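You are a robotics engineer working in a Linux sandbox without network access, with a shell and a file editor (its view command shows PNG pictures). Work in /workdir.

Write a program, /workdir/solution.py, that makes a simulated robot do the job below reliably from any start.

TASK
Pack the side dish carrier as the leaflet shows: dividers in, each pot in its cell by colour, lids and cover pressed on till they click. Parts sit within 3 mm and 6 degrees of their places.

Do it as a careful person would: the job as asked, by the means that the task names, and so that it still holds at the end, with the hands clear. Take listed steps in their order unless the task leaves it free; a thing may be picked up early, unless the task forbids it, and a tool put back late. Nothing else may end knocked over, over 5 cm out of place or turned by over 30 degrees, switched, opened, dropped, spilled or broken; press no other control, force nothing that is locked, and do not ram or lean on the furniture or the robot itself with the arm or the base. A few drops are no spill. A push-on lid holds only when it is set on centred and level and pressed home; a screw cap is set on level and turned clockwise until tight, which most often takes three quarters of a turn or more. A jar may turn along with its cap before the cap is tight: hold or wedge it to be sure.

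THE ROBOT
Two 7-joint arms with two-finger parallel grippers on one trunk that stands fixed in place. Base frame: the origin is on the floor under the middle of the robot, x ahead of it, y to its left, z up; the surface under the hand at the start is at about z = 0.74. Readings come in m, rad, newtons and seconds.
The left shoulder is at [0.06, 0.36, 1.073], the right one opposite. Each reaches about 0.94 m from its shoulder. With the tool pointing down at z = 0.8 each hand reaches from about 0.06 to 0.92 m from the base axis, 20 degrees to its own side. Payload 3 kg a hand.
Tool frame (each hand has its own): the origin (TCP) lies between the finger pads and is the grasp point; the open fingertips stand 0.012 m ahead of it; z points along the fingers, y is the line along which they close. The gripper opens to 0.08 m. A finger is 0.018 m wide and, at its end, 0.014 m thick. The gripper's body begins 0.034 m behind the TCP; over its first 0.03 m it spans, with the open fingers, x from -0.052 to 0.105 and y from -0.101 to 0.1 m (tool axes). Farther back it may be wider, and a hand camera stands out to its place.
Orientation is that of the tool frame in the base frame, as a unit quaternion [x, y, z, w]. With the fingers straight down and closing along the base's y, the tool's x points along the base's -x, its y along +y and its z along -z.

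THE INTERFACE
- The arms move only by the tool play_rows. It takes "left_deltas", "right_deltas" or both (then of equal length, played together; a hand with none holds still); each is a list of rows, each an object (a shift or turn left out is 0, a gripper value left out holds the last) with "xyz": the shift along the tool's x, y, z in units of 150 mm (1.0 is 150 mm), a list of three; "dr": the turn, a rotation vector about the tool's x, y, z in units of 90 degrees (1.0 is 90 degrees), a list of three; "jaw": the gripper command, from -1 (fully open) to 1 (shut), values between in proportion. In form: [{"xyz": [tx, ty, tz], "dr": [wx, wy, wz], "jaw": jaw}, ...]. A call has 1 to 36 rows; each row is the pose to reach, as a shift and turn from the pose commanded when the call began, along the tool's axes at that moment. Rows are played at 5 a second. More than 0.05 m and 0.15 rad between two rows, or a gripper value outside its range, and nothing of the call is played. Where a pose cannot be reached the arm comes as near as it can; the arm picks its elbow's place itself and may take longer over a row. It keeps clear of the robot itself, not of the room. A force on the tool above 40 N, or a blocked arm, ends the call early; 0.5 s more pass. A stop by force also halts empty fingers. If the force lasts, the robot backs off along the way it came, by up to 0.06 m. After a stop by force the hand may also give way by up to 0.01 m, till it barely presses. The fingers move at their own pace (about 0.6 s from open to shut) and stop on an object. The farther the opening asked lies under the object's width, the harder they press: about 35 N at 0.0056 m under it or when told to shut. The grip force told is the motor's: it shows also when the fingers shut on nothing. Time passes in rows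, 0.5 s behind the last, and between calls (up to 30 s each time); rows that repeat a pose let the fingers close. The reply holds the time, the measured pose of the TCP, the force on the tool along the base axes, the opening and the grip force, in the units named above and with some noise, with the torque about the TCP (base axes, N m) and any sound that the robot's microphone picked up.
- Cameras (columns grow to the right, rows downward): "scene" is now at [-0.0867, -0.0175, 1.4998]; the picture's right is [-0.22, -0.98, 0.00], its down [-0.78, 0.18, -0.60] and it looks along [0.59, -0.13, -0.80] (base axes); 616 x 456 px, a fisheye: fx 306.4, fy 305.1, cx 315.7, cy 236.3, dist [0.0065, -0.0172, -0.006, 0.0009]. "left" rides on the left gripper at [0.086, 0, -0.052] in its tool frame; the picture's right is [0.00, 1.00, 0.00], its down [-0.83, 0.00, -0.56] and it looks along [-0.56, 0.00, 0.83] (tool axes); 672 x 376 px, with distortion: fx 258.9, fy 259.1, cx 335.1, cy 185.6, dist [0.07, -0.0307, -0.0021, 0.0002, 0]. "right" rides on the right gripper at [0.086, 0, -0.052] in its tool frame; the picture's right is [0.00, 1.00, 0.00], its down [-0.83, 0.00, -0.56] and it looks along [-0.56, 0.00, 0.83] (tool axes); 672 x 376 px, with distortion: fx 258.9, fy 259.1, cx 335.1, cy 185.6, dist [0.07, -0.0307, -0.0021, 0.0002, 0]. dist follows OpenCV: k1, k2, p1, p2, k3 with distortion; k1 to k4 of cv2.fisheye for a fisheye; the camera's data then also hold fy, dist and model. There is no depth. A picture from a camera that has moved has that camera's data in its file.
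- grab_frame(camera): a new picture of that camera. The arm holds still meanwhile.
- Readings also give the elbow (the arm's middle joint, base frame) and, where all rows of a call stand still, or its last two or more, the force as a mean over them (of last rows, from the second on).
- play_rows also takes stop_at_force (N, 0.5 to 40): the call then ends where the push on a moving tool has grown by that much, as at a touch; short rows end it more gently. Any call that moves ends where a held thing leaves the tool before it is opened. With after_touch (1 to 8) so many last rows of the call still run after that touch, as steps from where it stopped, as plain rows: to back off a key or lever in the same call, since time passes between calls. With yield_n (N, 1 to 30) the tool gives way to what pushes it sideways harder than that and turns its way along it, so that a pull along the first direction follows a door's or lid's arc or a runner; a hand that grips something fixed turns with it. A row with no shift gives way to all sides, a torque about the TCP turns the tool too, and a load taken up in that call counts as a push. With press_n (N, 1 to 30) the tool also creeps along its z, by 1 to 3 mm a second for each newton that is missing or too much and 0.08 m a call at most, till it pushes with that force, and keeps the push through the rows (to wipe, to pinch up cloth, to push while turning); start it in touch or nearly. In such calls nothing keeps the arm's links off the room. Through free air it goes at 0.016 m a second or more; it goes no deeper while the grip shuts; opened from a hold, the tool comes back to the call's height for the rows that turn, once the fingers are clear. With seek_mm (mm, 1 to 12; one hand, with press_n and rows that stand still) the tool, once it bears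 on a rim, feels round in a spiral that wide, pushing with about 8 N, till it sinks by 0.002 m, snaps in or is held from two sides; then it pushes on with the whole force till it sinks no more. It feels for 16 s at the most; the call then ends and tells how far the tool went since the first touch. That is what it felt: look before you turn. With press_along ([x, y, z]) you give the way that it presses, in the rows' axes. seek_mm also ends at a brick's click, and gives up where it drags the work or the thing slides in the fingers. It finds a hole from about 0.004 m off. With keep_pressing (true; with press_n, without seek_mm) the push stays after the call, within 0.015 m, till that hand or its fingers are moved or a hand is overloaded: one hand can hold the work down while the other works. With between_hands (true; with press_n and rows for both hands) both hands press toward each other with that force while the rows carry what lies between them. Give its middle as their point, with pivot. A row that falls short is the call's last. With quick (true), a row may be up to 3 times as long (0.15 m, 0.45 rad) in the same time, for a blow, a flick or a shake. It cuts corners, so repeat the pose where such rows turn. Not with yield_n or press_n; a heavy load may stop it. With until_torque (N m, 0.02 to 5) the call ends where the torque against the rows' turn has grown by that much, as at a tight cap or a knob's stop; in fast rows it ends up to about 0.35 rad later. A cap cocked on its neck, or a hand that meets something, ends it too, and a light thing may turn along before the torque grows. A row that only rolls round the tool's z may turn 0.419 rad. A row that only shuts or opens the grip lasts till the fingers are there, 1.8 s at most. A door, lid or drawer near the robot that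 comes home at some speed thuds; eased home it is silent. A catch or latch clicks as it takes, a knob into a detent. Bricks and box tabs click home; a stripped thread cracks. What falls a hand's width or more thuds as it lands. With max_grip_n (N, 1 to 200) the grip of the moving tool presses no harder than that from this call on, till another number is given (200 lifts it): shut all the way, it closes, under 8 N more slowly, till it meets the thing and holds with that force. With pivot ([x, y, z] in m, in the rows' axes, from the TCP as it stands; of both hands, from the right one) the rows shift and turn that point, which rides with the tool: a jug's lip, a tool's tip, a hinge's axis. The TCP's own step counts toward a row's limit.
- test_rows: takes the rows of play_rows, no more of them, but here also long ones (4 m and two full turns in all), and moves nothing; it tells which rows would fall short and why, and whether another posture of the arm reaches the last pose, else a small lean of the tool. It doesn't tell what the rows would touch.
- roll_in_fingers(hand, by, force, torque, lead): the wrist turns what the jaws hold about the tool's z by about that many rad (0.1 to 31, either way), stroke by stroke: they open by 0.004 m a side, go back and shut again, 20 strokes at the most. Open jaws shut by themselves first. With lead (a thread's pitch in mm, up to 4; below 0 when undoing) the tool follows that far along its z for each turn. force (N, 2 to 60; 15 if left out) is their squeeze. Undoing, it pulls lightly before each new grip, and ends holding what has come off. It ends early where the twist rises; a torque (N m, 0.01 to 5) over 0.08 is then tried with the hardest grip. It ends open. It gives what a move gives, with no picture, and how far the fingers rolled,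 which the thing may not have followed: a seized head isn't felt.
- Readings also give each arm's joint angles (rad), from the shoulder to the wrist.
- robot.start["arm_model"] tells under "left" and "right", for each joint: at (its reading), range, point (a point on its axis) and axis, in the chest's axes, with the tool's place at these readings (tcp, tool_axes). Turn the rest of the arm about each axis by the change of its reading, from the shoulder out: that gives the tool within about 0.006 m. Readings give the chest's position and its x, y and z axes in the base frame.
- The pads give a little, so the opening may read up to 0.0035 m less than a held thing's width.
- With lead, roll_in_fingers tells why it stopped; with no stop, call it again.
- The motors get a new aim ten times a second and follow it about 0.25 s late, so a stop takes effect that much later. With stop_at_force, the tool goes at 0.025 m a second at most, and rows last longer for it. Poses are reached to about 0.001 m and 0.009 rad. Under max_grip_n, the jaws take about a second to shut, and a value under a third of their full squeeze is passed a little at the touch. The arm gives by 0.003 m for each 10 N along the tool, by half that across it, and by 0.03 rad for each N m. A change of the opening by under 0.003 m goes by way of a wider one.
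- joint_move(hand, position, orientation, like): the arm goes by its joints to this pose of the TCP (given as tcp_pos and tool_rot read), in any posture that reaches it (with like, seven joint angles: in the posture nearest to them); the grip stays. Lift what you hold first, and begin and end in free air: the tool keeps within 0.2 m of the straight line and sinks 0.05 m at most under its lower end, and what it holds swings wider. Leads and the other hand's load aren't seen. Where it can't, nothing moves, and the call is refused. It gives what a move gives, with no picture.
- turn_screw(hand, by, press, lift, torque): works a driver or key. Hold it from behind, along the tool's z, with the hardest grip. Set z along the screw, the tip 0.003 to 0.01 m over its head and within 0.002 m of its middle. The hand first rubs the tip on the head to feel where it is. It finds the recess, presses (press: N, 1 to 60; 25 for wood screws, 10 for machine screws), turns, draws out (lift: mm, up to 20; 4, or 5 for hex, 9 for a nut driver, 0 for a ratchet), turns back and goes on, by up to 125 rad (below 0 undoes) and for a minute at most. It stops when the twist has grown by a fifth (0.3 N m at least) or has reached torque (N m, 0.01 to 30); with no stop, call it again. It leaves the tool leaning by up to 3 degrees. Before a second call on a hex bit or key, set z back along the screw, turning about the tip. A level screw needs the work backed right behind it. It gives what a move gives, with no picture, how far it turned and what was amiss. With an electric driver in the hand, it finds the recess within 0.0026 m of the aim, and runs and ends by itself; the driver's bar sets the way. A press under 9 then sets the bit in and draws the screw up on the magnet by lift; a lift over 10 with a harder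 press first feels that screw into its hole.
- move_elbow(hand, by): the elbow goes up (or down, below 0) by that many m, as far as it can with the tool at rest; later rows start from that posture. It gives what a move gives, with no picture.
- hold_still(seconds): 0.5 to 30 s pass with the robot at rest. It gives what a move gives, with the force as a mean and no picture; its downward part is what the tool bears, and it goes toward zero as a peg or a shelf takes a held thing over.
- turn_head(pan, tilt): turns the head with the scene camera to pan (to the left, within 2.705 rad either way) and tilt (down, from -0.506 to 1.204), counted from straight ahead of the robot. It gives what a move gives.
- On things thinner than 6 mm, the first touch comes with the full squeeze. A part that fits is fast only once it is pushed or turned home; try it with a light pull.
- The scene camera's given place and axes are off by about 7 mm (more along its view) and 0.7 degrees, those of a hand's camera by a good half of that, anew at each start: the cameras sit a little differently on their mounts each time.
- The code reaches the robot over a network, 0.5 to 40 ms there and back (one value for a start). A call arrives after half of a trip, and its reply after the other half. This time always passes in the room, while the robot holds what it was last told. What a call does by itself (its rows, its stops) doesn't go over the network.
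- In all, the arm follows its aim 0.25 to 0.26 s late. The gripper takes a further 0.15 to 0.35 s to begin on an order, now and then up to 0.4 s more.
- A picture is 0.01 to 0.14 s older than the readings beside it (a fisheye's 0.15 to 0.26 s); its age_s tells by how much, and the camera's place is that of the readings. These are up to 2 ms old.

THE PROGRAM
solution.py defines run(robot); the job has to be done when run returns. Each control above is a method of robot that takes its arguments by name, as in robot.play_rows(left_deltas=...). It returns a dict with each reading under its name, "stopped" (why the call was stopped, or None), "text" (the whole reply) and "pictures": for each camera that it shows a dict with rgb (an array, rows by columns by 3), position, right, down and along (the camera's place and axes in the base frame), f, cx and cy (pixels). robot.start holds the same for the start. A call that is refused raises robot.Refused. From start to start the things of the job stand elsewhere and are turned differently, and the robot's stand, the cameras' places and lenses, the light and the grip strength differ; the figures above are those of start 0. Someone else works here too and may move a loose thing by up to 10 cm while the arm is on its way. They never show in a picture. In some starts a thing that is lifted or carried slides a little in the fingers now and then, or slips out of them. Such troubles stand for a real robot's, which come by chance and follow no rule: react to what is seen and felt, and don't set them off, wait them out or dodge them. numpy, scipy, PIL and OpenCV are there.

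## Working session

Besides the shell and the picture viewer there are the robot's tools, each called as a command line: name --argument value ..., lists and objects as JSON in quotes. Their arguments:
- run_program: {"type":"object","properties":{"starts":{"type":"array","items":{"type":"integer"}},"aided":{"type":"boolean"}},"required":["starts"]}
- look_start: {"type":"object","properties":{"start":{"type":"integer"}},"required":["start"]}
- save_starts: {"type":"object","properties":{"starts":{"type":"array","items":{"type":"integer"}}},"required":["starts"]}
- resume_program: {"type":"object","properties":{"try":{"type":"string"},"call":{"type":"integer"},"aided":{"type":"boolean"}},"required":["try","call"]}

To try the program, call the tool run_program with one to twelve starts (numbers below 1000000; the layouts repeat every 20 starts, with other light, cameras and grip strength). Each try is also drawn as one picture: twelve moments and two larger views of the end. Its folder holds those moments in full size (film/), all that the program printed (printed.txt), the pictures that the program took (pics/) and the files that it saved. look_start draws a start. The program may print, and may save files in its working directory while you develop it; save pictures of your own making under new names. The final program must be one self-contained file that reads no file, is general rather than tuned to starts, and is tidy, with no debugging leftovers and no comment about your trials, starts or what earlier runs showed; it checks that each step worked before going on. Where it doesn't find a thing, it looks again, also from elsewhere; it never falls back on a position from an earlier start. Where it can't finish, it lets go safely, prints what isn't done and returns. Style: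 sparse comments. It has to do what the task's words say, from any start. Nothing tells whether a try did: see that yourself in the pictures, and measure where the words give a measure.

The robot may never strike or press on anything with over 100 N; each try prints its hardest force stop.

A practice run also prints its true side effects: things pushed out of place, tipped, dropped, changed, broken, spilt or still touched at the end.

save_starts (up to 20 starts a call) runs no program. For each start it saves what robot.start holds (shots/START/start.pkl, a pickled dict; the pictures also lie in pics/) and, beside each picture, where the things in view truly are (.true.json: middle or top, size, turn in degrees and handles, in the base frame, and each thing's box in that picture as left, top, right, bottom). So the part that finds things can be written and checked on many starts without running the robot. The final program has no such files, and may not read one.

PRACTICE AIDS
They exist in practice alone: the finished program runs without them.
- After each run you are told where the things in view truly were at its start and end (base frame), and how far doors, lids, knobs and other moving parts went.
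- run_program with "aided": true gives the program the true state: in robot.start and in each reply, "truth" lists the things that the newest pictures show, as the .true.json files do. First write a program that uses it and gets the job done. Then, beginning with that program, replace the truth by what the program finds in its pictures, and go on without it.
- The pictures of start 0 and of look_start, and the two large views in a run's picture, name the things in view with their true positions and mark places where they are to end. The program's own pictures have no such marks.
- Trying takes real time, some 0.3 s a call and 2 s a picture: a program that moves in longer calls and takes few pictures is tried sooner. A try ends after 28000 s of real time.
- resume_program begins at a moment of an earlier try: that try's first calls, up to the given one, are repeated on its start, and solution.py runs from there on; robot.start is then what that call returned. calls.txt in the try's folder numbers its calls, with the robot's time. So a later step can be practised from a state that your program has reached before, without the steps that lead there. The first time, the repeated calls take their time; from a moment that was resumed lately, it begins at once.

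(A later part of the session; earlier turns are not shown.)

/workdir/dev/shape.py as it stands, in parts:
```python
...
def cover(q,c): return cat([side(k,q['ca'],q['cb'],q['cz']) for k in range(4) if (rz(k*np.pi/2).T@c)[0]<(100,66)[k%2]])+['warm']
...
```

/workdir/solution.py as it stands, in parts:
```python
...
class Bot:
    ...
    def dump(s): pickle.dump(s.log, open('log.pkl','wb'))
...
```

```bash
cd /workdir; grep -o "^{'stopped.\{0,700\}" runs/006_start1/printed.txt | sed "s/'truth'.*//" ; mkdir -p src; cat > src/00_head.py <<'E'
"""Packs the side dish carrier: dividers, pots by colour, lids, cover. Units: m, rad, N."""
from functools import cached_property

import cv2
import numpy as np
from scipy.spatial.transform import Rotation

TABLE = 0.74
UP = np.array([0.0, 0.0, 1.0])
FINGERS_DOWN = np.diag([-1.0, 1.0, -1.0])


# ---------------------------------------------------------------- geometry

def turn(vector):
    return Rotation.from_rotvec(vector).as_matrix()


def turn_vector(matrix):
    return Rotation.from_matrix(matrix).as_rotvec()


def length(vector):
    return np.linalg.norm(vector, axis=-1)


def unit(vector):
    return vector / (length(vector)[..., None] + 1e-12)


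def wrap(angle, period=2 * np.pi):
    return (angle + period / 2) % period - period / 2


def grid(*axes):
    return np.stack(np.meshgrid(*axes, indexing="ij"), -1).reshape(-1, len(axes))


def spokes(angles):
    return np.stack([np.cos(angles), np.sin(angles), np.zeros_like(angles)], -1)


def ring(radius, height, count=16):
    return radius * spokes(np.arange(count) * 2 * np.pi / count) + height * UP


class Pose:
    def __init__(self, p=(0, 0, 0), R=np.eye(3)):
        self.p, self.R = np.array(p, float), np.array(R, float)

    def __matmul__(self, other):
        if isinstance(other, Pose):
            return Pose(self @ other.p, self.R @ other.R)
        return np.asarray(other) @ self.R.T + self.p

    def inverse(self):
        return Pose(-self.p @ self.R, self.R.T)

    def shifted(self, by):
        return Pose(self.p + by, self.R)

    def at_height(self, z):
        return Pose([self.p[0], self.p[1], z], self.R)

    def nudged(self, step):
        return self @ Pose(step[:3], turn(step[3:]))

    @property
    def yaw(self):
        return np.arctan2(-self.R[0, 1], self.R[1, 1])

    @property
    def tilt(self):
        return np.arccos(np.clip(self.R[2, 2], -1, 1))


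def upright(p, yaw=0.0):
    return Pose(p, turn(yaw * UP))


def tool_pose(p, yaw=0.0, lean=0.0):
    """Fingers down; a positive lean points them away from the hand camera's side."""
    return Pose(p, turn(yaw * UP) @ turn([0, -lean, 0]) @ FINGERS_DOWN)


E
cat > src/30_arm.py <<'E'
# ---------------------------------------------------------------- arms

class Trouble(Exception):
    """A step went wrong in a way that another attempt may mend."""


class Arm:
    def __init__(self, robot, name):
        self.robot, self.name, self.reply = robot, name, robot.start
        self.side = 1 if name == "left" else -1
        model = robot.start["arm_model"][name]
        chest = Pose(robot.start["chest position"], np.transpose(robot.start["chest axes"]))
        self.shoulder = chest @ model["point"][0]
        self.aim = Pose(self.read("tcp_pos"), turn(turn_vector(chest.R @ np.transpose(model["tool_axes"]))))
        self.doubt = np.array([0.2, 0.01])
        self.camera = Camera(robot.start["pictures"][name], self.aim)
        self.held, self.grip = None, None
        self.sounds = ""

    def read(self, what):
        return np.array(self.reply[f"{self.name}_{what}"])

    @property
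    def tool(self):
        return Pose(self.read("tcp_pos"), Rotation.from_quat(self.read("tool_rot")).as_matrix())

    @property
    def opening(self):
        return float(self.read("gripper_width"))

    def bearing(self, p):
        return np.arctan2(p[1] - self.shoulder[1], p[0] - self.shoulder[0])

    def unwrapped_yaw(self, pose):
        """The tool's yaw, counted so that it stays inside the last joint's range."""
        middle = self.bearing(pose.p) - self.side * np.pi / 4
        return middle + wrap(pose.yaw - middle)

    def strain(self, pose):
        """How awkward a tool pose is for this arm; infinite if it is out of reach."""
        along = pose.R[:, 2]
        flange = pose.p - 0.207 * along - self.shoulder
        outward = unit(flange - along * (flange @ along))
        stretch = length(flange - 0.088 * outward)
        roll = self.side * np.arctan2(-outward @ pose.R[:, 1], -outward @ pose.R[:, 0])
        roll = wrap(roll + np.pi / 4) - np.pi / 4
        if not (0.225 < stretch < 0.713 and -3.4 < roll < 1.8):
            return np.inf
        return 0.15 * roll ** 2 + (max(0, stretch - 0.66) / 0.03) ** 2 + (max(0, 0.30 - stretch) / 0.04) ** 2

    def play(self, poses, opening=None, **options):
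        """Plays the poses as rows and keeps track of the commanded pose, from which rows count."""
        rows = []
        for pose in poses:
            step = self.aim.inverse() @ pose
            rows.append({"xyz": (step.p / 0.15).tolist(), "dr": (turn_vector(step.R) / (np.pi / 2)).tolist()})
        if opening is not None:
            rows[0]["jaw"] = float(np.clip(1 - opening / 0.04, -1, 1))
        self.reply = self.robot.play_rows(**{f"{self.name}_deltas": rows}, **options)
        self.sounds += str(self.reply.get("heard", ""))
        goal, tool = poses[-1], self.tool
        miss, twist = tool.p - goal.p, turn_vector(goal.R.T @ tool.R)
        arrived = length(miss) < 0.005 and length(twist) < 0.03 and not self.reply["stopped"]
        if not arrived or "press_n" in options:
            self.doubt[0] = 1e6
        if length(twist) > 0.03:
            self.doubt[1] = 1e6
        # Running mean of the misses; a doubt of 1 is the scatter of a single arrival.
        gain = self.doubt / (self.doubt + 1)
        self.aim = Pose(goal.p + gain[0] * miss, turn(turn_vector(goal.R @ turn(gain[1] * twist))))
        self.doubt = gain + [0.02, 0.002]
        if "press_n" in options:
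            self.doubt[0] = 5
        return arrived

    def line(self, start, goal, step):
        """Rows along a straight line, eased at both ends."""
        swing = self.unwrapped_yaw(goal) - self.unwrapped_yaw(start)
        rest = turn_vector((turn(swing * UP) @ start.R).T @ goal.R)
        count = max(length(goal.p - start.p) / step, np.hypot(swing, length(rest)) / 0.14)
        pace = np.r_[0.4, np.ones(int(count)), 0.55, 0.1]
        return [Pose(start.p + s * (goal.p - start.p), turn(s * swing * UP) @ start.R @ turn(s * rest))
                for s in np.cumsum(pace) / pace.sum()]

    def move(self, *goals, step=0.045, opening=None):
        legs = [self.line(a, b, step) for a, b in zip((self.aim,) + goals, goals)]
        poses = sum(legs, [])
        while poses:
            if not self.play(poses[:21], opening):
                raise Trouble(f"the {self.name} arm did not arrive ({self.reply['stopped'] or 'out of reach'})")
            poses, opening = poses[21:], None

    def travel(self, goal, height, opening=None):
        """Goes to the goal with the level part of the way no lower than the given height."""
        way = [goal]
        if length((goal.p - self.aim.p)[:2]) > 0.015 or length(turn_vector(goal.R.T @ self.aim.R)) > 0.1:
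            way = [pose.at_height(height) for pose in (self.aim, goal) if pose.p[2] < height - 0.004] + way
        self.move(*way, opening=opening)

    def feel(self, goal, force):
        """Goes slowly toward the goal; tells whether it got there without a touch."""
        count = int(np.clip(length(goal.p - self.aim.p) / 0.004 + 1, 1, 36))
        way = [Pose(p, goal.R) for p in np.linspace(self.aim.p, goal.p, count + 1)[1:]]
        return self.play(way, stop_at_force=force)

    def press(self, force, rows=8, **options):
        self.play([self.aim] * rows, press_n=force, press_along=(-UP @ self.aim.R).tolist(), **options)

    def jaws(self, opening, **options):
        self.play([self.aim] * 2, opening, **options)

    def look(self):
        view = View(self.robot.grab_frame(camera=self.name)["pictures"][self.name], self.camera)
        for side in (-1, 1):
            view.hide(view.tool @ ((FINGER + [0, self.opening / 2, 0]) * [1, side, 1]))
        return view

    def viewpoint(self, target, distance, yaw, lean):
        pose = tool_pose(target, yaw, lean)
        return pose.shifted(-pose.R @ (LENS @ (distance * UP)))

    def park(self):
        rest = tool_pose([0.42, self.side * 0.52, TABLE + 0.26], self.side * 0.2)
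        if length(self.aim.p - rest.p) > 0.02:
            self.travel(rest, TABLE + 0.14)


E
cat > src/10_view.py <<'E'
# ---------------------------------------------------------------- pictures

LENS = Pose([0.0863, 0, -0.052], turn([0, -0.5969, 0]) @ turn(np.pi / 2 * UP))
FINGER = np.vstack([grid([-0.010, 0.010], [0, 0.017], [0.013]), grid([-0.012, 0.012], [0, 0.030], [-0.034])])


def camera_pose(picture):
    axes = np.transpose([picture["right"], picture["down"], picture["along"]])
    return Pose(picture["position"], turn(turn_vector(axes)))


class Camera:
    """What is learnt about one camera: the offset of its readings and how it sits on its mount."""

    def __init__(self, picture, tool):
        given, nominal = camera_pose(picture), tool @ LENS
        self.shift, self.twist = nominal.p - given.p, nominal.R @ given.R.T
        self.pose = Pose()


class View:
    def __init__(self, picture, camera):
        self.picture, self.camera = picture, camera
        given = camera_pose(picture)
        self.nominal = Pose(given.p + camera.shift, camera.twist @ given.R)
        self.tool = self.nominal @ LENS.inverse()

    def hide(self, points):
        pass


E
cat > dev/hooks.py <<'E'


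# ---- development hooks
import pickle as _pk, time as _time
_LOG = []
_TR = open('trace.txt', 'w')
def trace(*a):
    print(*a, file=_TR, flush=True)
np.set_printoptions(suppress=True, linewidth=200, precision=4)
_play, _look = Arm.play, Arm.look
_N = [0]
def _play2(self, poses, opening=None, **o):
    ok = None
    try:
        ok = _play(self, poses, opening, **o)
        return ok
    finally:
        _N[0] += 1
        t, g, r = self.tool, poses[-1], self.reply
        extra = {k: v for k, v in r.items() if k not in self.robot.start and 'allow' not in k and 'mean force' not in k and not k.startswith('stopped in')}
        st = r['stopped'] or ''
        trace(f"#{_N[0]} t{r['clock']} {self.name[0]} n{len(poses)} {t.p} y{t.yaw:.2f} e{np.round((t.p-g.p)*1000,1)} {np.round(turn_vector(t.R@g.R.T)*1000).astype(int)} F{r[self.name+'_wrist_force']} w{self.opening}",
              {k: v for k, v in o.items() if k != 'press_along'} or '', 'TOUCH' if 'as much as was asked' in st else st, extra or '', '|', r[self.name+'_joint angles'])
def _look2(self):
    v = _look(self)
    _N[0] += 1
    trace(f'#{_N[0]} picture {len(_LOG)} {self.name}')
    _LOG.append((self.name, v.picture, {k: x for k, x in self.reply.items() if k != 'pictures'}, f'#{_N[0]}', (self.camera.pose.p, self.camera.pose.R)))
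    v.index = len(_LOG) - 1
    return v
Arm.play, Arm.look = _play2, _look2
_run = run
def run(robot):
    try:
        _run(robot)
    finally:
        _pk.dump(_LOG, open('log.pkl', 'wb'))
        _pk.dump(robot.start, open('start.pkl', 'wb'))
E
cat > dev/e5.py <<'E'
def run(robot):
    L,R=Arm(robot,'left'),Arm(robot,'right')
    c=np.array(robot.start['truth'][0]['centre'])
    L.park()
    R.move(R.viewpoint([0.55,-0.15,TABLE],0.42,0,-0.45)); R.look()
    for a in (R,L):
        s=-a.side
        if a is L:
            a.move(a.viewpoint(c+[0.05,0.2,0],0.40,0,-0.45)); a.look()
        for d,yaw,lean,off in ((0.27,-0.5*s,-0.15,0.04),(0.27,0.4*s,-0.35,0.04),(0.27,1.7*s,-0.1,0.04)):
            a.move(a.viewpoint(c+[0,a.side*off,0],d,yaw,lean)); a.look()
        if a is R:
            d=np.array(robot.start['truth'][3]['centre'])
            a.move(a.viewpoint(d,0.22,0,0)); a.look()
        a.park()
E
cat src/00_head.py src/10_view.py src/30_arm.py dev/e5.py dev/hooks.py > solution.py
```

```text
{'stopped': None, 'text': 'right hand would fall short: row 2 (row 2: the arm would meet the other arm; short by 0.218 m and 0.0 rad; no clear posture reaches the last pose from here)', 'right hand would fall short': 'row 2 (row 2: the arm would meet the other arm; short by 0.218 m and 0.0 rad; no clear posture reaches the last pose from here)', 
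{'stopped': None, 'text': 'every row is in reach', 'every row is in reach': '', 
```

run_program --starts '[1,2,3,7,9,11,12,17]' --aided true

```text
start 1: the program ran to its end; ended at 34 s after 21 calls; force stops 0; side effects: none; picture: runs/007_start1/film.png
truly, at the start (base frame, m): carrier pan middle [0.461, -0.165, 0.753], turned -95.0 degrees; long divider middle [0.659, -0.142, 0.762], turned -90.0 degrees; short divider middle [0.599, -0.141, 0.762], turned -90.0 degrees; short divider middle [0.629, -0.141, 0.762], turned -90.0 degrees; kimchi pot middle [0.325, 0.239, 0.763], turned -126.0 degrees; spinach pot middle [0.516, 0.037, 0.763], turned -118.0 degrees; pickled radish pot middle [0.468, 0.201, 0.763], turned -127.0 degrees; black bean pot middle [0.365, 0.141, 0.763], turned -78.0 degrees; bean sprout pot middle [0.636, 0.174, 0.763], turned -118.0 degrees; seaweed pot middle [0.382, 0.041, 0.763], turned 150.0 degrees; pot lid middle [0.277, -0.033, 0.751], turned -3.0 degrees; pot lid middle [0.311, -0.161, 0.751], turned 58.0 degrees; pot lid middle [0.303, -0.28, 0.751], turned -107.0 degrees; pot lid middle [0.373, -0.388, 0.751], turned 74.0 degrees; pot lid middle [0.485, -0.34, 0.751], turned 41.0 degrees; pot lid middle [0.626, -0.333, 0.751], turned 172.0 degrees
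truly, at the end (base frame, m): carrier pan middle [0.461, -0.165, 0.753], turned -95.0 degrees; long divider middle [0.659, -0.142, 0.762], turned -90.0 degrees; short divider middle [0.599, -0.141, 0.762], turned -90.0 degrees; short divider middle [0.629, -0.141, 0.762], turned -90.0 degrees; kimchi pot middle [0.325, 0.239, 0.763], turned -126.0 degrees; spinach pot middle [0.516, 0.037, 0.763], turned -118.0 degrees; pickled radish pot middle [0.468, 0.201, 0.763], turned -127.0 degrees; black bean pot middle [0.365, 0.141, 0.763], turned -78.0 degrees; bean sprout pot middle [0.636, 0.174, 0.763], turned -118.0 degrees; seaweed pot middle [0.382, 0.041, 0.763], turned 150.0 degrees; pot lid middle [0.277, -0.033, 0.751], turned -3.0 degrees; pot lid middle [0.311, -0.161, 0.751], turned 58.0 degrees; pot lid middle [0.303, -0.28, 0.751], turned -107.0 degrees; pot lid middle [0.373, -0.388, 0.751], turned 74.0 degrees; pot lid middle [0.485, -0.34, 0.751], turned 41.0 degrees; pot lid middle [0.626, -0.333, 0.751], turned 172.0 degrees

start 2: the program ran to its end; ended at 32 s after 21 calls; force stops 0; side effects: none; picture: runs/007_start2/film.png
truly, at the start (base frame, m): carrier pan middle [0.554, 0.046, 0.753], turned -95.0 degrees; long divider middle [0.754, 0.036, 0.762], turned -69.0 degrees; short divider middle [0.698, 0.015, 0.762], turned -69.0 degrees; short divider middle [0.726, 0.025, 0.762], turned -69.0 degrees; kimchi pot middle [0.412, 0.336, 0.763], turned 58.0 degrees; spinach pot middle [0.751, 0.191, 0.763], turned -177.0 degrees; pickled radish pot middle [0.557, 0.328, 0.763], turned 65.0 degrees; black bean pot middle [0.434, 0.218, 0.763], turned -48.0 degrees; bean sprout pot middle [0.674, 0.346, 0.763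], turned -69.0 degrees; seaweed pot middle [0.549, 0.236, 0.763], turned 0.0 degrees; pot lid middle [0.413, 0.129, 0.751], turned 91.0 degrees; pot lid middle [0.415, 0.023, 0.751], turned 20.0 degrees; pot lid middle [0.412, -0.064, 0.751], turned 93.0 degrees; pot lid middle [0.425, -0.158, 0.751], turned 15.0 degrees; pot lid middle [0.535, -0.168, 0.751], turned 117.0 degrees; pot lid middle [0.679, -0.168, 0.751], turned 170.0 degrees
truly, at the end (base frame, m): carrier pan middle [0.554, 0.046, 0.753], turned -95.0 degrees; long divider middle [0.754, 0.036, 0.762], turned -69.0 degrees; short divider middle [0.698, 0.015, 0.762], turned -69.0 degrees; short divider middle [0.726, 0.025, 0.762], turned -69.0 degrees; kimchi pot middle [0.412, 0.336, 0.763], turned 58.0 degrees; spinach pot middle [0.751, 0.191, 0.763], turned -177.0 degrees; pickled radish pot middle [0.557, 0.328, 0.763], turned 65.0 degrees; black bean pot middle [0.434, 0.218, 0.763], turned -48.0 degrees; bean sprout pot middle [0.674, 0.346, 0.763], turned -69.0 degrees; seaweed pot middle [0.549, 0.236, 0.763], turned 0.0 degrees; pot lid middle [0.413, 0.129, 0.751], turned 91.0 degrees; pot lid middle [0.415, 0.023, 0.751], turned 20.0 degrees; pot lid middle [0.412, -0.064, 0.751], turned 93.0 degrees; pot lid middle [0.425, -0.158, 0.751], turned 15.0 degrees; pot lid middle [0.535, -0.168, 0.751], turned 117.0 degrees; pot lid middle [0.679, -0.168, 0.751], turned 170.0 degrees

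start 3: the program ran to its end; ended at 32 s after 21 calls; force stops 0; side effects: none; picture: runs/007_start3/film.png
truly, at the start (base frame, m): carrier pan middle [0.451, -0.023, 0.753], turned -83.0 degrees; long divider middle [0.648, -0.082, 0.762], turned -98.0 degrees; short divider middle [0.589, -0.074, 0.762], turned -98.0 degrees; short divider middle [0.618, -0.078, 0.762], turned -98.0 degrees; kimchi pot middle [0.332, 0.334, 0.763], turned 111.0 degrees; spinach pot middle [0.627, 0.169, 0.763], turned 20.0 degrees; pickled radish pot middle [0.434, 0.326, 0.763], turned 20.0 degrees; black bean pot middle [0.384, 0.196, 0.763], turned 22.0 degrees; bean sprout pot middle [0.626, 0.315, 0.763], turned -25.0 degrees; seaweed pot middle [0.508, 0.223, 0.763], turned -1.0 degrees; pot lid middle [0.311, 0.061, 0.751], turned 93.0 degrees; pot lid middle [0.298, -0.021, 0.751], turned 102.0 degrees; pot lid middle [0.3, -0.154, 0.751], turned 102.0 degrees; pot lid middle [0.381, -0.195, 0.751], turned 92.0 degrees; pot lid middle [0.471, -0.204, 0.751], turned 88.0 degrees; pot lid middle [0.57, -0.192, 0.751], turned -170.0 degrees
truly, at the end (base frame, m): carrier pan middle [0.451, -0.023, 0.753], turned -83.0 degrees; long divider middle [0.648, -0.082, 0.762], turned -98.0 degrees; short divider middle [0.589, -0.074, 0.762], turned -98.0 degrees; short divider middle [0.618, -0.078, 0.762], turned -98.0 degrees; kimchi pot middle [0.332, 0.334, 0.763], turned 111.0 degrees; spinach pot middle [0.627, 0.169, 0.763], turned 20.0 degrees; pickled radish pot middle [0.434, 0.326, 0.763], turned 20.0 degrees; black bean pot middle [0.384, 0.196, 0.763], turned 22.0 degrees; bean sprout pot middle [0.626, 0.315, 0.763], turned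 -25.0 degrees; seaweed pot middle [0.508, 0.223, 0.763], turned -1.0 degrees; pot lid middle [0.311, 0.061, 0.751], turned 93.0 degrees; pot lid middle [0.298, -0.021, 0.751], turned 102.0 degrees; pot lid middle [0.3, -0.154, 0.751], turned 102.0 degrees; pot lid middle [0.381, -0.195, 0.751], turned 92.0 degrees; pot lid middle [0.471, -0.204, 0.751], turned 88.0 degrees; pot lid middle [0.57, -0.192, 0.751], turned -170.0 degrees

start 7: the program ran to its end; ended at 34 s after 21 calls; force stops 0; side effects: none; picture: runs/007_start7/film.png
truly, at the start (base frame, m): carrier pan middle [0.608, -0.137, 0.753], turned -92.0 degrees; long divider middle [0.804, -0.134, 0.762], turned -86.0 degrees; short divider middle [0.745, -0.139, 0.762], turned -86.0 degrees; short divider middle [0.774, -0.137, 0.762], turned -86.0 degrees; kimchi pot middle [0.499, 0.229, 0.763], turned 132.0 degrees; spinach pot middle [0.728, 0.021, 0.763], turned -91.0 degrees; pickled radish pot middle [0.589, 0.158, 0.763], turned -78.0 degrees; black bean pot middle [0.533, 0.045, 0.763], turned 95.0 degrees; bean sprout pot middle [0.763, 0.143, 0.763], turned 2.0 degrees; seaweed pot middle [0.631, 0.03, 0.763], turned -94.0 degrees; pot lid middle [0.457, -0.067, 0.751], turned 164.0 degrees; pot lid middle [0.464, -0.164, 0.751], turned 101.0 degrees; pot lid middle [0.454, -0.26, 0.751], turned 100.0 degrees; pot lid middle [0.52, -0.369, 0.751], turned 116.0 degrees; pot lid middle [0.626, -0.38, 0.751], turned 67.0 degrees; pot lid middle [0.745, -0.326, 0.751], turned -92.0 degrees
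truly, at the end (base frame, m): carrier pan middle [0.608, -0.137, 0.753], turned -92.0 degrees; long divider middle [0.804, -0.134, 0.762], turned -86.0 degrees; short divider middle [0.745, -0.139, 0.762], turned -86.0 degrees; short divider middle [0.774, -0.137, 0.762], turned -86.0 degrees; kimchi pot middle [0.499, 0.229, 0.763], turned 132.0 degrees; spinach pot middle [0.728, 0.021, 0.763], turned -91.0 degrees; pickled radish pot middle [0.589, 0.158, 0.763], turned -78.0 degrees; black bean pot middle [0.533, 0.045, 0.763], turned 95.0 degrees; bean sprout pot middle [0.763, 0.143, 0.763], turned 2.0 degrees; seaweed pot middle [0.631, 0.03, 0.763], turned -94.0 degrees; pot lid middle [0.457, -0.067, 0.751], turned 164.0 degrees; pot lid middle [0.464, -0.164, 0.751], turned 101.0 degrees; pot lid middle [0.454, -0.26, 0.751], turned 100.0 degrees; pot lid middle [0.52, -0.369, 0.751], turned 116.0 degrees; pot lid middle [0.626, -0.38, 0.751], turned 67.0 degrees; pot lid middle [0.745, -0.326, 0.751], turned -92.0 degrees

start 9: the program ran to its end; ended at 34 s after 21 calls; force stops 0; side effects: none; picture: runs/007_start9/film.png
truly, at the start (base frame, m): carrier pan middle [0.605, -0.17, 0.753], turned -90.0 degrees; long divider middle [0.792, -0.193, 0.762], turned -95.0 degrees; short divider middle [0.732, -0.188, 0.762], turned -95.0 degrees; short divider middle [0.762, -0.19, 0.762], turned -95.0 degrees; kimchi pot middle [0.463, 0.138, 0.763], turned 26.0 degrees; spinach pot middle [0.725, -0.041, 0.763], turned 83.0 degrees; pickled radish pot middle [0.567, 0.114, 0.763], turned -69.0 degrees; black bean pot middle [0.522, 0.037, 0.763], turned 88.0 degrees; bean sprout pot middle [0.691, 0.21, 0.763], turned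 38.0 degrees; seaweed pot middle [0.704, 0.033, 0.763], turned -99.0 degrees; pot lid middle [0.473, -0.073, 0.751], turned -129.0 degrees; pot lid middle [0.479, -0.167, 0.751], turned 92.0 degrees; pot lid middle [0.452, -0.26, 0.751], turned -61.0 degrees; pot lid middle [0.539, -0.363, 0.751], turned 67.0 degrees; pot lid middle [0.625, -0.328, 0.751], turned 92.0 degrees; pot lid middle [0.769, -0.351, 0.751], turned 40.0 degrees
truly, at the end (base frame, m): carrier pan middle [0.605, -0.17, 0.753], turned -90.0 degrees; long divider middle [0.792, -0.193, 0.762], turned -95.0 degrees; short divider middle [0.732, -0.188, 0.762], turned -95.0 degrees; short divider middle [0.762, -0.19, 0.762], turned -95.0 degrees; kimchi pot middle [0.463, 0.138, 0.763], turned 26.0 degrees; spinach pot middle [0.725, -0.041, 0.763], turned 83.0 degrees; pickled radish pot middle [0.567, 0.114, 0.763], turned -69.0 degrees; black bean pot middle [0.522, 0.037, 0.763], turned 88.0 degrees; bean sprout pot middle [0.691, 0.21, 0.763], turned 38.0 degrees; seaweed pot middle [0.704, 0.033, 0.763], turned -99.0 degrees; pot lid middle [0.473, -0.073, 0.751], turned -129.0 degrees; pot lid middle [0.479, -0.167, 0.751], turned 92.0 degrees; pot lid middle [0.452, -0.26, 0.751], turned -61.0 degrees; pot lid middle [0.539, -0.363, 0.751], turned 67.0 degrees; pot lid middle [0.625, -0.328, 0.751], turned 92.0 degrees; pot lid middle [0.769, -0.351, 0.751], turned 40.0 degrees

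start 11: the program crashed; ended at 28 s after 17 calls; force stops 0; side effects: none; picture: runs/007_start11/film.png
truly, at the start (base frame, m): carrier pan middle [0.605, -0.184, 0.753], turned -88.0 degrees; long divider middle [0.779, -0.131, 0.762], turned -83.0 degrees; short divider middle [0.72, -0.138, 0.762], turned -83.0 degrees; short divider middle [0.75, -0.135, 0.762], turned -83.0 degrees; kimchi pot middle [0.5, 0.201, 0.763], turned -142.0 degrees; spinach pot middle [0.689, 0.022, 0.763], turned -76.0 degrees; pickled radish pot middle [0.612, 0.119, 0.763], turned -147.0 degrees; black bean pot middle [0.51, 0.0, 0.763], turned -176.0 degrees; bean sprout pot middle [0.635, 0.25, 0.763], turned -167.0 degrees; seaweed pot middle [0.606, -0.028, 0.763], turned 83.0 degrees; pot lid middle [0.475, -0.078, 0.751], turned 90.0 degrees; pot lid middle [0.458, -0.172, 0.751], turned 112.0 degrees; pot lid middle [0.454, -0.298, 0.751], turned 75.0 degrees; pot lid middle [0.535, -0.345, 0.751], turned 90.0 degrees; pot lid middle [0.61, -0.34, 0.751], turned 91.0 degrees; pot lid middle [0.764, -0.344, 0.751], turned 89.0 degrees
truly, at the end (base frame, m): carrier pan middle [0.605, -0.184, 0.753], turned -88.0 degrees; long divider middle [0.779, -0.131, 0.762], turned -83.0 degrees; short divider middle [0.72, -0.138, 0.762], turned -83.0 degrees; short divider middle [0.75, -0.135, 0.762], turned -83.0 degrees; kimchi pot middle [0.5, 0.201, 0.763], turned -142.0 degrees; spinach pot middle [0.689, 0.022, 0.763], turned -76.0 degrees; pickled radish pot middle [0.612, 0.119, 0.763], turned -147.0 degrees; black bean pot middle [0.51, 0.0, 0.763], turned -176.0 degrees; bean sprout pot middle [0.635, 0.25, 0.763], turned -167.0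 degrees; seaweed pot middle [0.606, -0.028, 0.763], turned 83.0 degrees; pot lid middle [0.475, -0.078, 0.751], turned 90.0 degrees; pot lid middle [0.458, -0.172, 0.751], turned 112.0 degrees; pot lid middle [0.454, -0.298, 0.751], turned 75.0 degrees; pot lid middle [0.535, -0.345, 0.751], turned 90.0 degrees; pot lid middle [0.61, -0.34, 0.751], turned 91.0 degrees; pot lid middle [0.764, -0.344, 0.751], turned 89.0 degrees
Traceback (most recent call last):
  File "solution.py", line 293, in run
    _run(robot)
    ~~~~^^^^^^^
  File "solution.py", line 254, in run
    a.move(a.viewpoint(c+[0,a.side*off,0],d,yaw,lean)); a.look()
    ~~~~~~^^^^^^^^^^^^^^^^^^^^^^^^^^^^^^^^^^^^^^^^^^^^
  File "solution.py", line 206, in move
    raise Trouble(f"the {self.name} arm did not arrive ({self.reply['stopped'] or 'out of reach'})")
<run_path>.Trouble: the left arm did not arrive (out of reach)

start 12: the program ran to its end; ended at 33 s after 21 calls; force stops 0; side effects: none; picture: runs/007_start12/film.png
truly, at the start (base frame, m): carrier pan middle [0.6, 0.032, 0.753], turned -90.0 degrees; long divider middle [0.769, 0.051, 0.762], turned -85.0 degrees; short divider middle [0.71, 0.046, 0.762], turned -85.0 degrees; short divider middle [0.74, 0.049, 0.762], turned -85.0 degrees; kimchi pot middle [0.55, 0.329, 0.763], turned 118.0 degrees; spinach pot middle [0.701, 0.23, 0.763], turned -72.0 degrees; pickled radish pot middle [0.631, 0.349, 0.763], turned -173.0 degrees; black bean pot middle [0.526, 0.237, 0.763], turned -60.0 degrees; bean sprout pot middle [0.821, 0.388, 0.763], turned 4.0 degrees; seaweed pot middle [0.615, 0.21, 0.763], turned -102.0 degrees; pot lid middle [0.432, 0.203, 0.751], turned 44.0 degrees; pot lid middle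 [0.463, 0.08, 0.751], turned 77.0 degrees; pot lid middle [0.453, -0.021, 0.751], turned -16.0 degrees; pot lid middle [0.548, -0.178, 0.751], turned 97.0 degrees; pot lid middle [0.65, -0.191, 0.751], turned 104.0 degrees; pot lid middle [0.778, -0.172, 0.751], turned -84.0 degrees
truly, at the end (base frame, m): carrier pan middle [0.6, 0.032, 0.753], turned -90.0 degrees; long divider middle [0.769, 0.051, 0.762], turned -85.0 degrees; short divider middle [0.71, 0.046, 0.762], turned -85.0 degrees; short divider middle [0.74, 0.049, 0.762], turned -85.0 degrees; kimchi pot middle [0.55, 0.329, 0.763], turned 118.0 degrees; spinach pot middle [0.701, 0.23, 0.763], turned -72.0 degrees; pickled radish pot middle [0.631, 0.349, 0.763], turned -173.0 degrees; black bean pot middle [0.526, 0.237, 0.763], turned -60.0 degrees; bean sprout pot middle [0.821, 0.388, 0.763], turned 4.0 degrees; seaweed pot middle [0.615, 0.21, 0.763], turned -102.0 degrees; pot lid middle [0.432, 0.203, 0.751], turned 44.0 degrees; pot lid middle [0.463, 0.08, 0.751], turned 77.0 degrees; pot lid middle [0.453, -0.021, 0.751], turned -16.0 degrees; pot lid middle [0.548, -0.178, 0.751], turned 97.0 degrees; pot lid middle [0.65, -0.191, 0.751], turned 104.0 degrees; pot lid middle [0.778, -0.172, 0.751], turned -84.0 degrees

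start 17: the program ran to its end; ended at 33 s after 21 calls; force stops 0; side effects: none; picture: runs/007_start17/film.png
truly, at the start (base frame, m): carrier pan middle [0.506, -0.074, 0.753], turned -88.0 degrees; long divider middle [0.701, -0.14, 0.762], turned -80.0 degrees; short divider middle [0.642, -0.15, 0.762], turned -80.0 degrees; short divider middle [0.672, -0.145, 0.762], turned -80.0 degrees; kimchi pot middle [0.392, 0.219, 0.763], turned -94.0 degrees; spinach pot middle [0.627, 0.096, 0.763], turned -24.0 degrees; pickled radish pot middle [0.477, 0.221, 0.763], turned -110.0 degrees; black bean pot middle [0.39, 0.126, 0.763], turned -175.0 degrees; bean sprout pot middle [0.623, 0.192, 0.763], turned -85.0 degrees; seaweed pot middle [0.531, 0.129, 0.763], turned 176.0 degrees; pot lid middle [0.327, 0.039, 0.751], turned -127.0 degrees; pot lid middle [0.369, -0.058, 0.751], turned -114.0 degrees; pot lid middle [0.363, -0.159, 0.751], turned -106.0 degrees; pot lid middle [0.416, -0.289, 0.751], turned 92.0 degrees; pot lid middle [0.511, -0.256, 0.751], turned 99.0 degrees; pot lid middle [0.627, -0.288, 0.751], turned -68.0 degrees
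truly, at the end (base frame, m): carrier pan middle [0.506, -0.074, 0.753], turned -88.0 degrees; long divider middle [0.701, -0.14, 0.762], turned -80.0 degrees; short divider middle [0.642, -0.15, 0.762], turned -80.0 degrees; short divider middle [0.672, -0.145, 0.762], turned -80.0 degrees; kimchi pot middle [0.392, 0.219, 0.763], turned -94.0 degrees; spinach pot middle [0.627, 0.096, 0.763], turned -24.0 degrees; pickled radish pot middle [0.477, 0.221, 0.763], turned -110.0 degrees; black bean pot middle [0.39, 0.126, 0.763], turned -175.0 degrees; bean sprout pot middle [0.623, 0.192, 0.763], turned -85.0 degrees; seaweed pot middle [0.531, 0.129, 0.763], turned 176.0 degrees; pot lid middle [0.327, 0.039, 0.751], turned -127.0 degrees; pot lid middle [0.369, -0.058, 0.751], turned -114.0 degrees; pot lid middle [0.363, -0.159, 0.751], turned -106.0 degrees; pot lid middle [0.416, -0.289, 0.751], turned 92.0 degrees; pot lid middle [0.511, -0.256, 0.751], turned 99.0 degrees; pot lid middle [0.627, -0.288, 0.751], turned -68.0 degrees
```

```bash
cd /workdir; ls -l --time-style=full-iso runs/007*/log.pkl | cut -c30-; grep -v picture runs/007_start11/trace.txt | tr -s ' '; df -h . | tail -1
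```

```text
162 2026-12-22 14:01:19.768715286 +0000 runs/007_start1/log.pkl
608 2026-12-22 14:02:06.108716718 +0000 runs/007_start11/log.pkl
087 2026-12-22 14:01:12.196715051 +0000 runs/007_start12/log.pkl
189 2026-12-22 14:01:14.800715132 +0000 runs/007_start17/log.pkl
098 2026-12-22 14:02:13.836716957 +0000 runs/007_start2/log.pkl
140 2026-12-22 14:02:11.513890743 +0000 runs/007_start3/log.pkl
120 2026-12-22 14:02:15.137316219 +0000 runs/007_start7/log.pkl
144 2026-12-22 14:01:19.288715271 +0000 runs/007_start9/log.pkl
#1 t3.1 l n13 [0.4199 0.5198 0.9996] y0.20 e[-0.1 -0.2 -0.4] [-4 -4 2] F[-0.3, -0.6, 0.1] w0.0802 | [0.096, -0.424, -0.522, 2.655, -0.265, 0.876, -0.014]
#2 t5.3 r n8 [ 0.5437 -0.1496 1.0716] y-0.00 e[0.1 0.4 0.5] [-2 -4 -2] F[-0.5, 0.3, 0.2] w0.0801 | [0.173, 0.204, 0.194, 1.766, 0.117, 1.593, 0.351]
#4 t7.2 r n7 [ 0.5703 -0.2058 0.9327] y-0.50 e[-0.4 -0.6 0.5] [-5 4 -5] F[0.4, -0.9, -0.6] w0.0801 | [0.157, 0.199, 0.112, 2.176, 0.105, 0.883, 0.702]
#6 t9.6 r n9 [ 0.6022 -0.225 0.9361] y0.40 e[-0.3 0.1 -0.3] [ 3 -1 -2] F[0.1, 1.0, 0.0] w0.0801 | [0.112, 0.386, 0.162, 1.864, -0.106, 1.244, -0.073]
#8 t12.5 r n12 [ 0.6106 -0.2716 0.9294] y1.70 e[-0.6 0. -0.6] [1 4 1] F[0.6, -0.4, 0.4] w0.0801 | [-0.084, 0.232, 0.267, 2.168, -0.232, 0.771, -1.356]
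#10 t16.1 r n15 [ 0.7125 -0.1349 0.8916] y0.00 e[-0.1 0.1 -0.4] [-4 -2 2] F[-0.2, -0.2, -0.1] w0.0801 | [0.284, 0.634, 0.058, 1.628, -0.049, 0.881, 0.36]
#12 t19.4 r n14 [ 0.4191 -0.5208 1.0001] y-0.20 e[-0.9 -0.8 0.1] [4 2 4] F[0.1, 0.7, 0.1] w0.0801 | [-0.161, -0.384, -0.265, 2.658, -0.126, 0.86, -0.127]
#13 t23.1 l n15 [0.6516 0.016 1.0657] y-0.00 e[ 0.1 -0. 1.4] [-1 0 -4] F[0.4, 0.3, 0.0] w0.0802 | [0.492, 0.895, -0.084, 0.684, 0.269, 1.97, 0.475]
#15 t25.2 l n8 [ 0.5703 -0.1636 0.9318] y0.50 e[-0.4 -0.8 -0.4] [-2 2 -1] F[-0.4, -0.7, 0.5] w0.0802 | [0.86, 0.75, -0.134, 1.312, 0.262, 1.145, 1.143]
#17 t27.5 l n9 [ 0.5987 -0.1434 0.9359] y-0.31 e[-3.8 -0.5 -0.5] [ -8 -19 87] F[-0.3, -0.5, 0.6] w0.0802 {'left hand out of reach, approached as far as the arm can': 'row 8 (row 8: the arm is stretched; short by 0.004 m and 0.07 rad)'} | [0.709, 1.211, 0.012, 0.443, 0.12, 1.791, 0.41]
/dev/vda        252G  1.7G   80G   3% /
```

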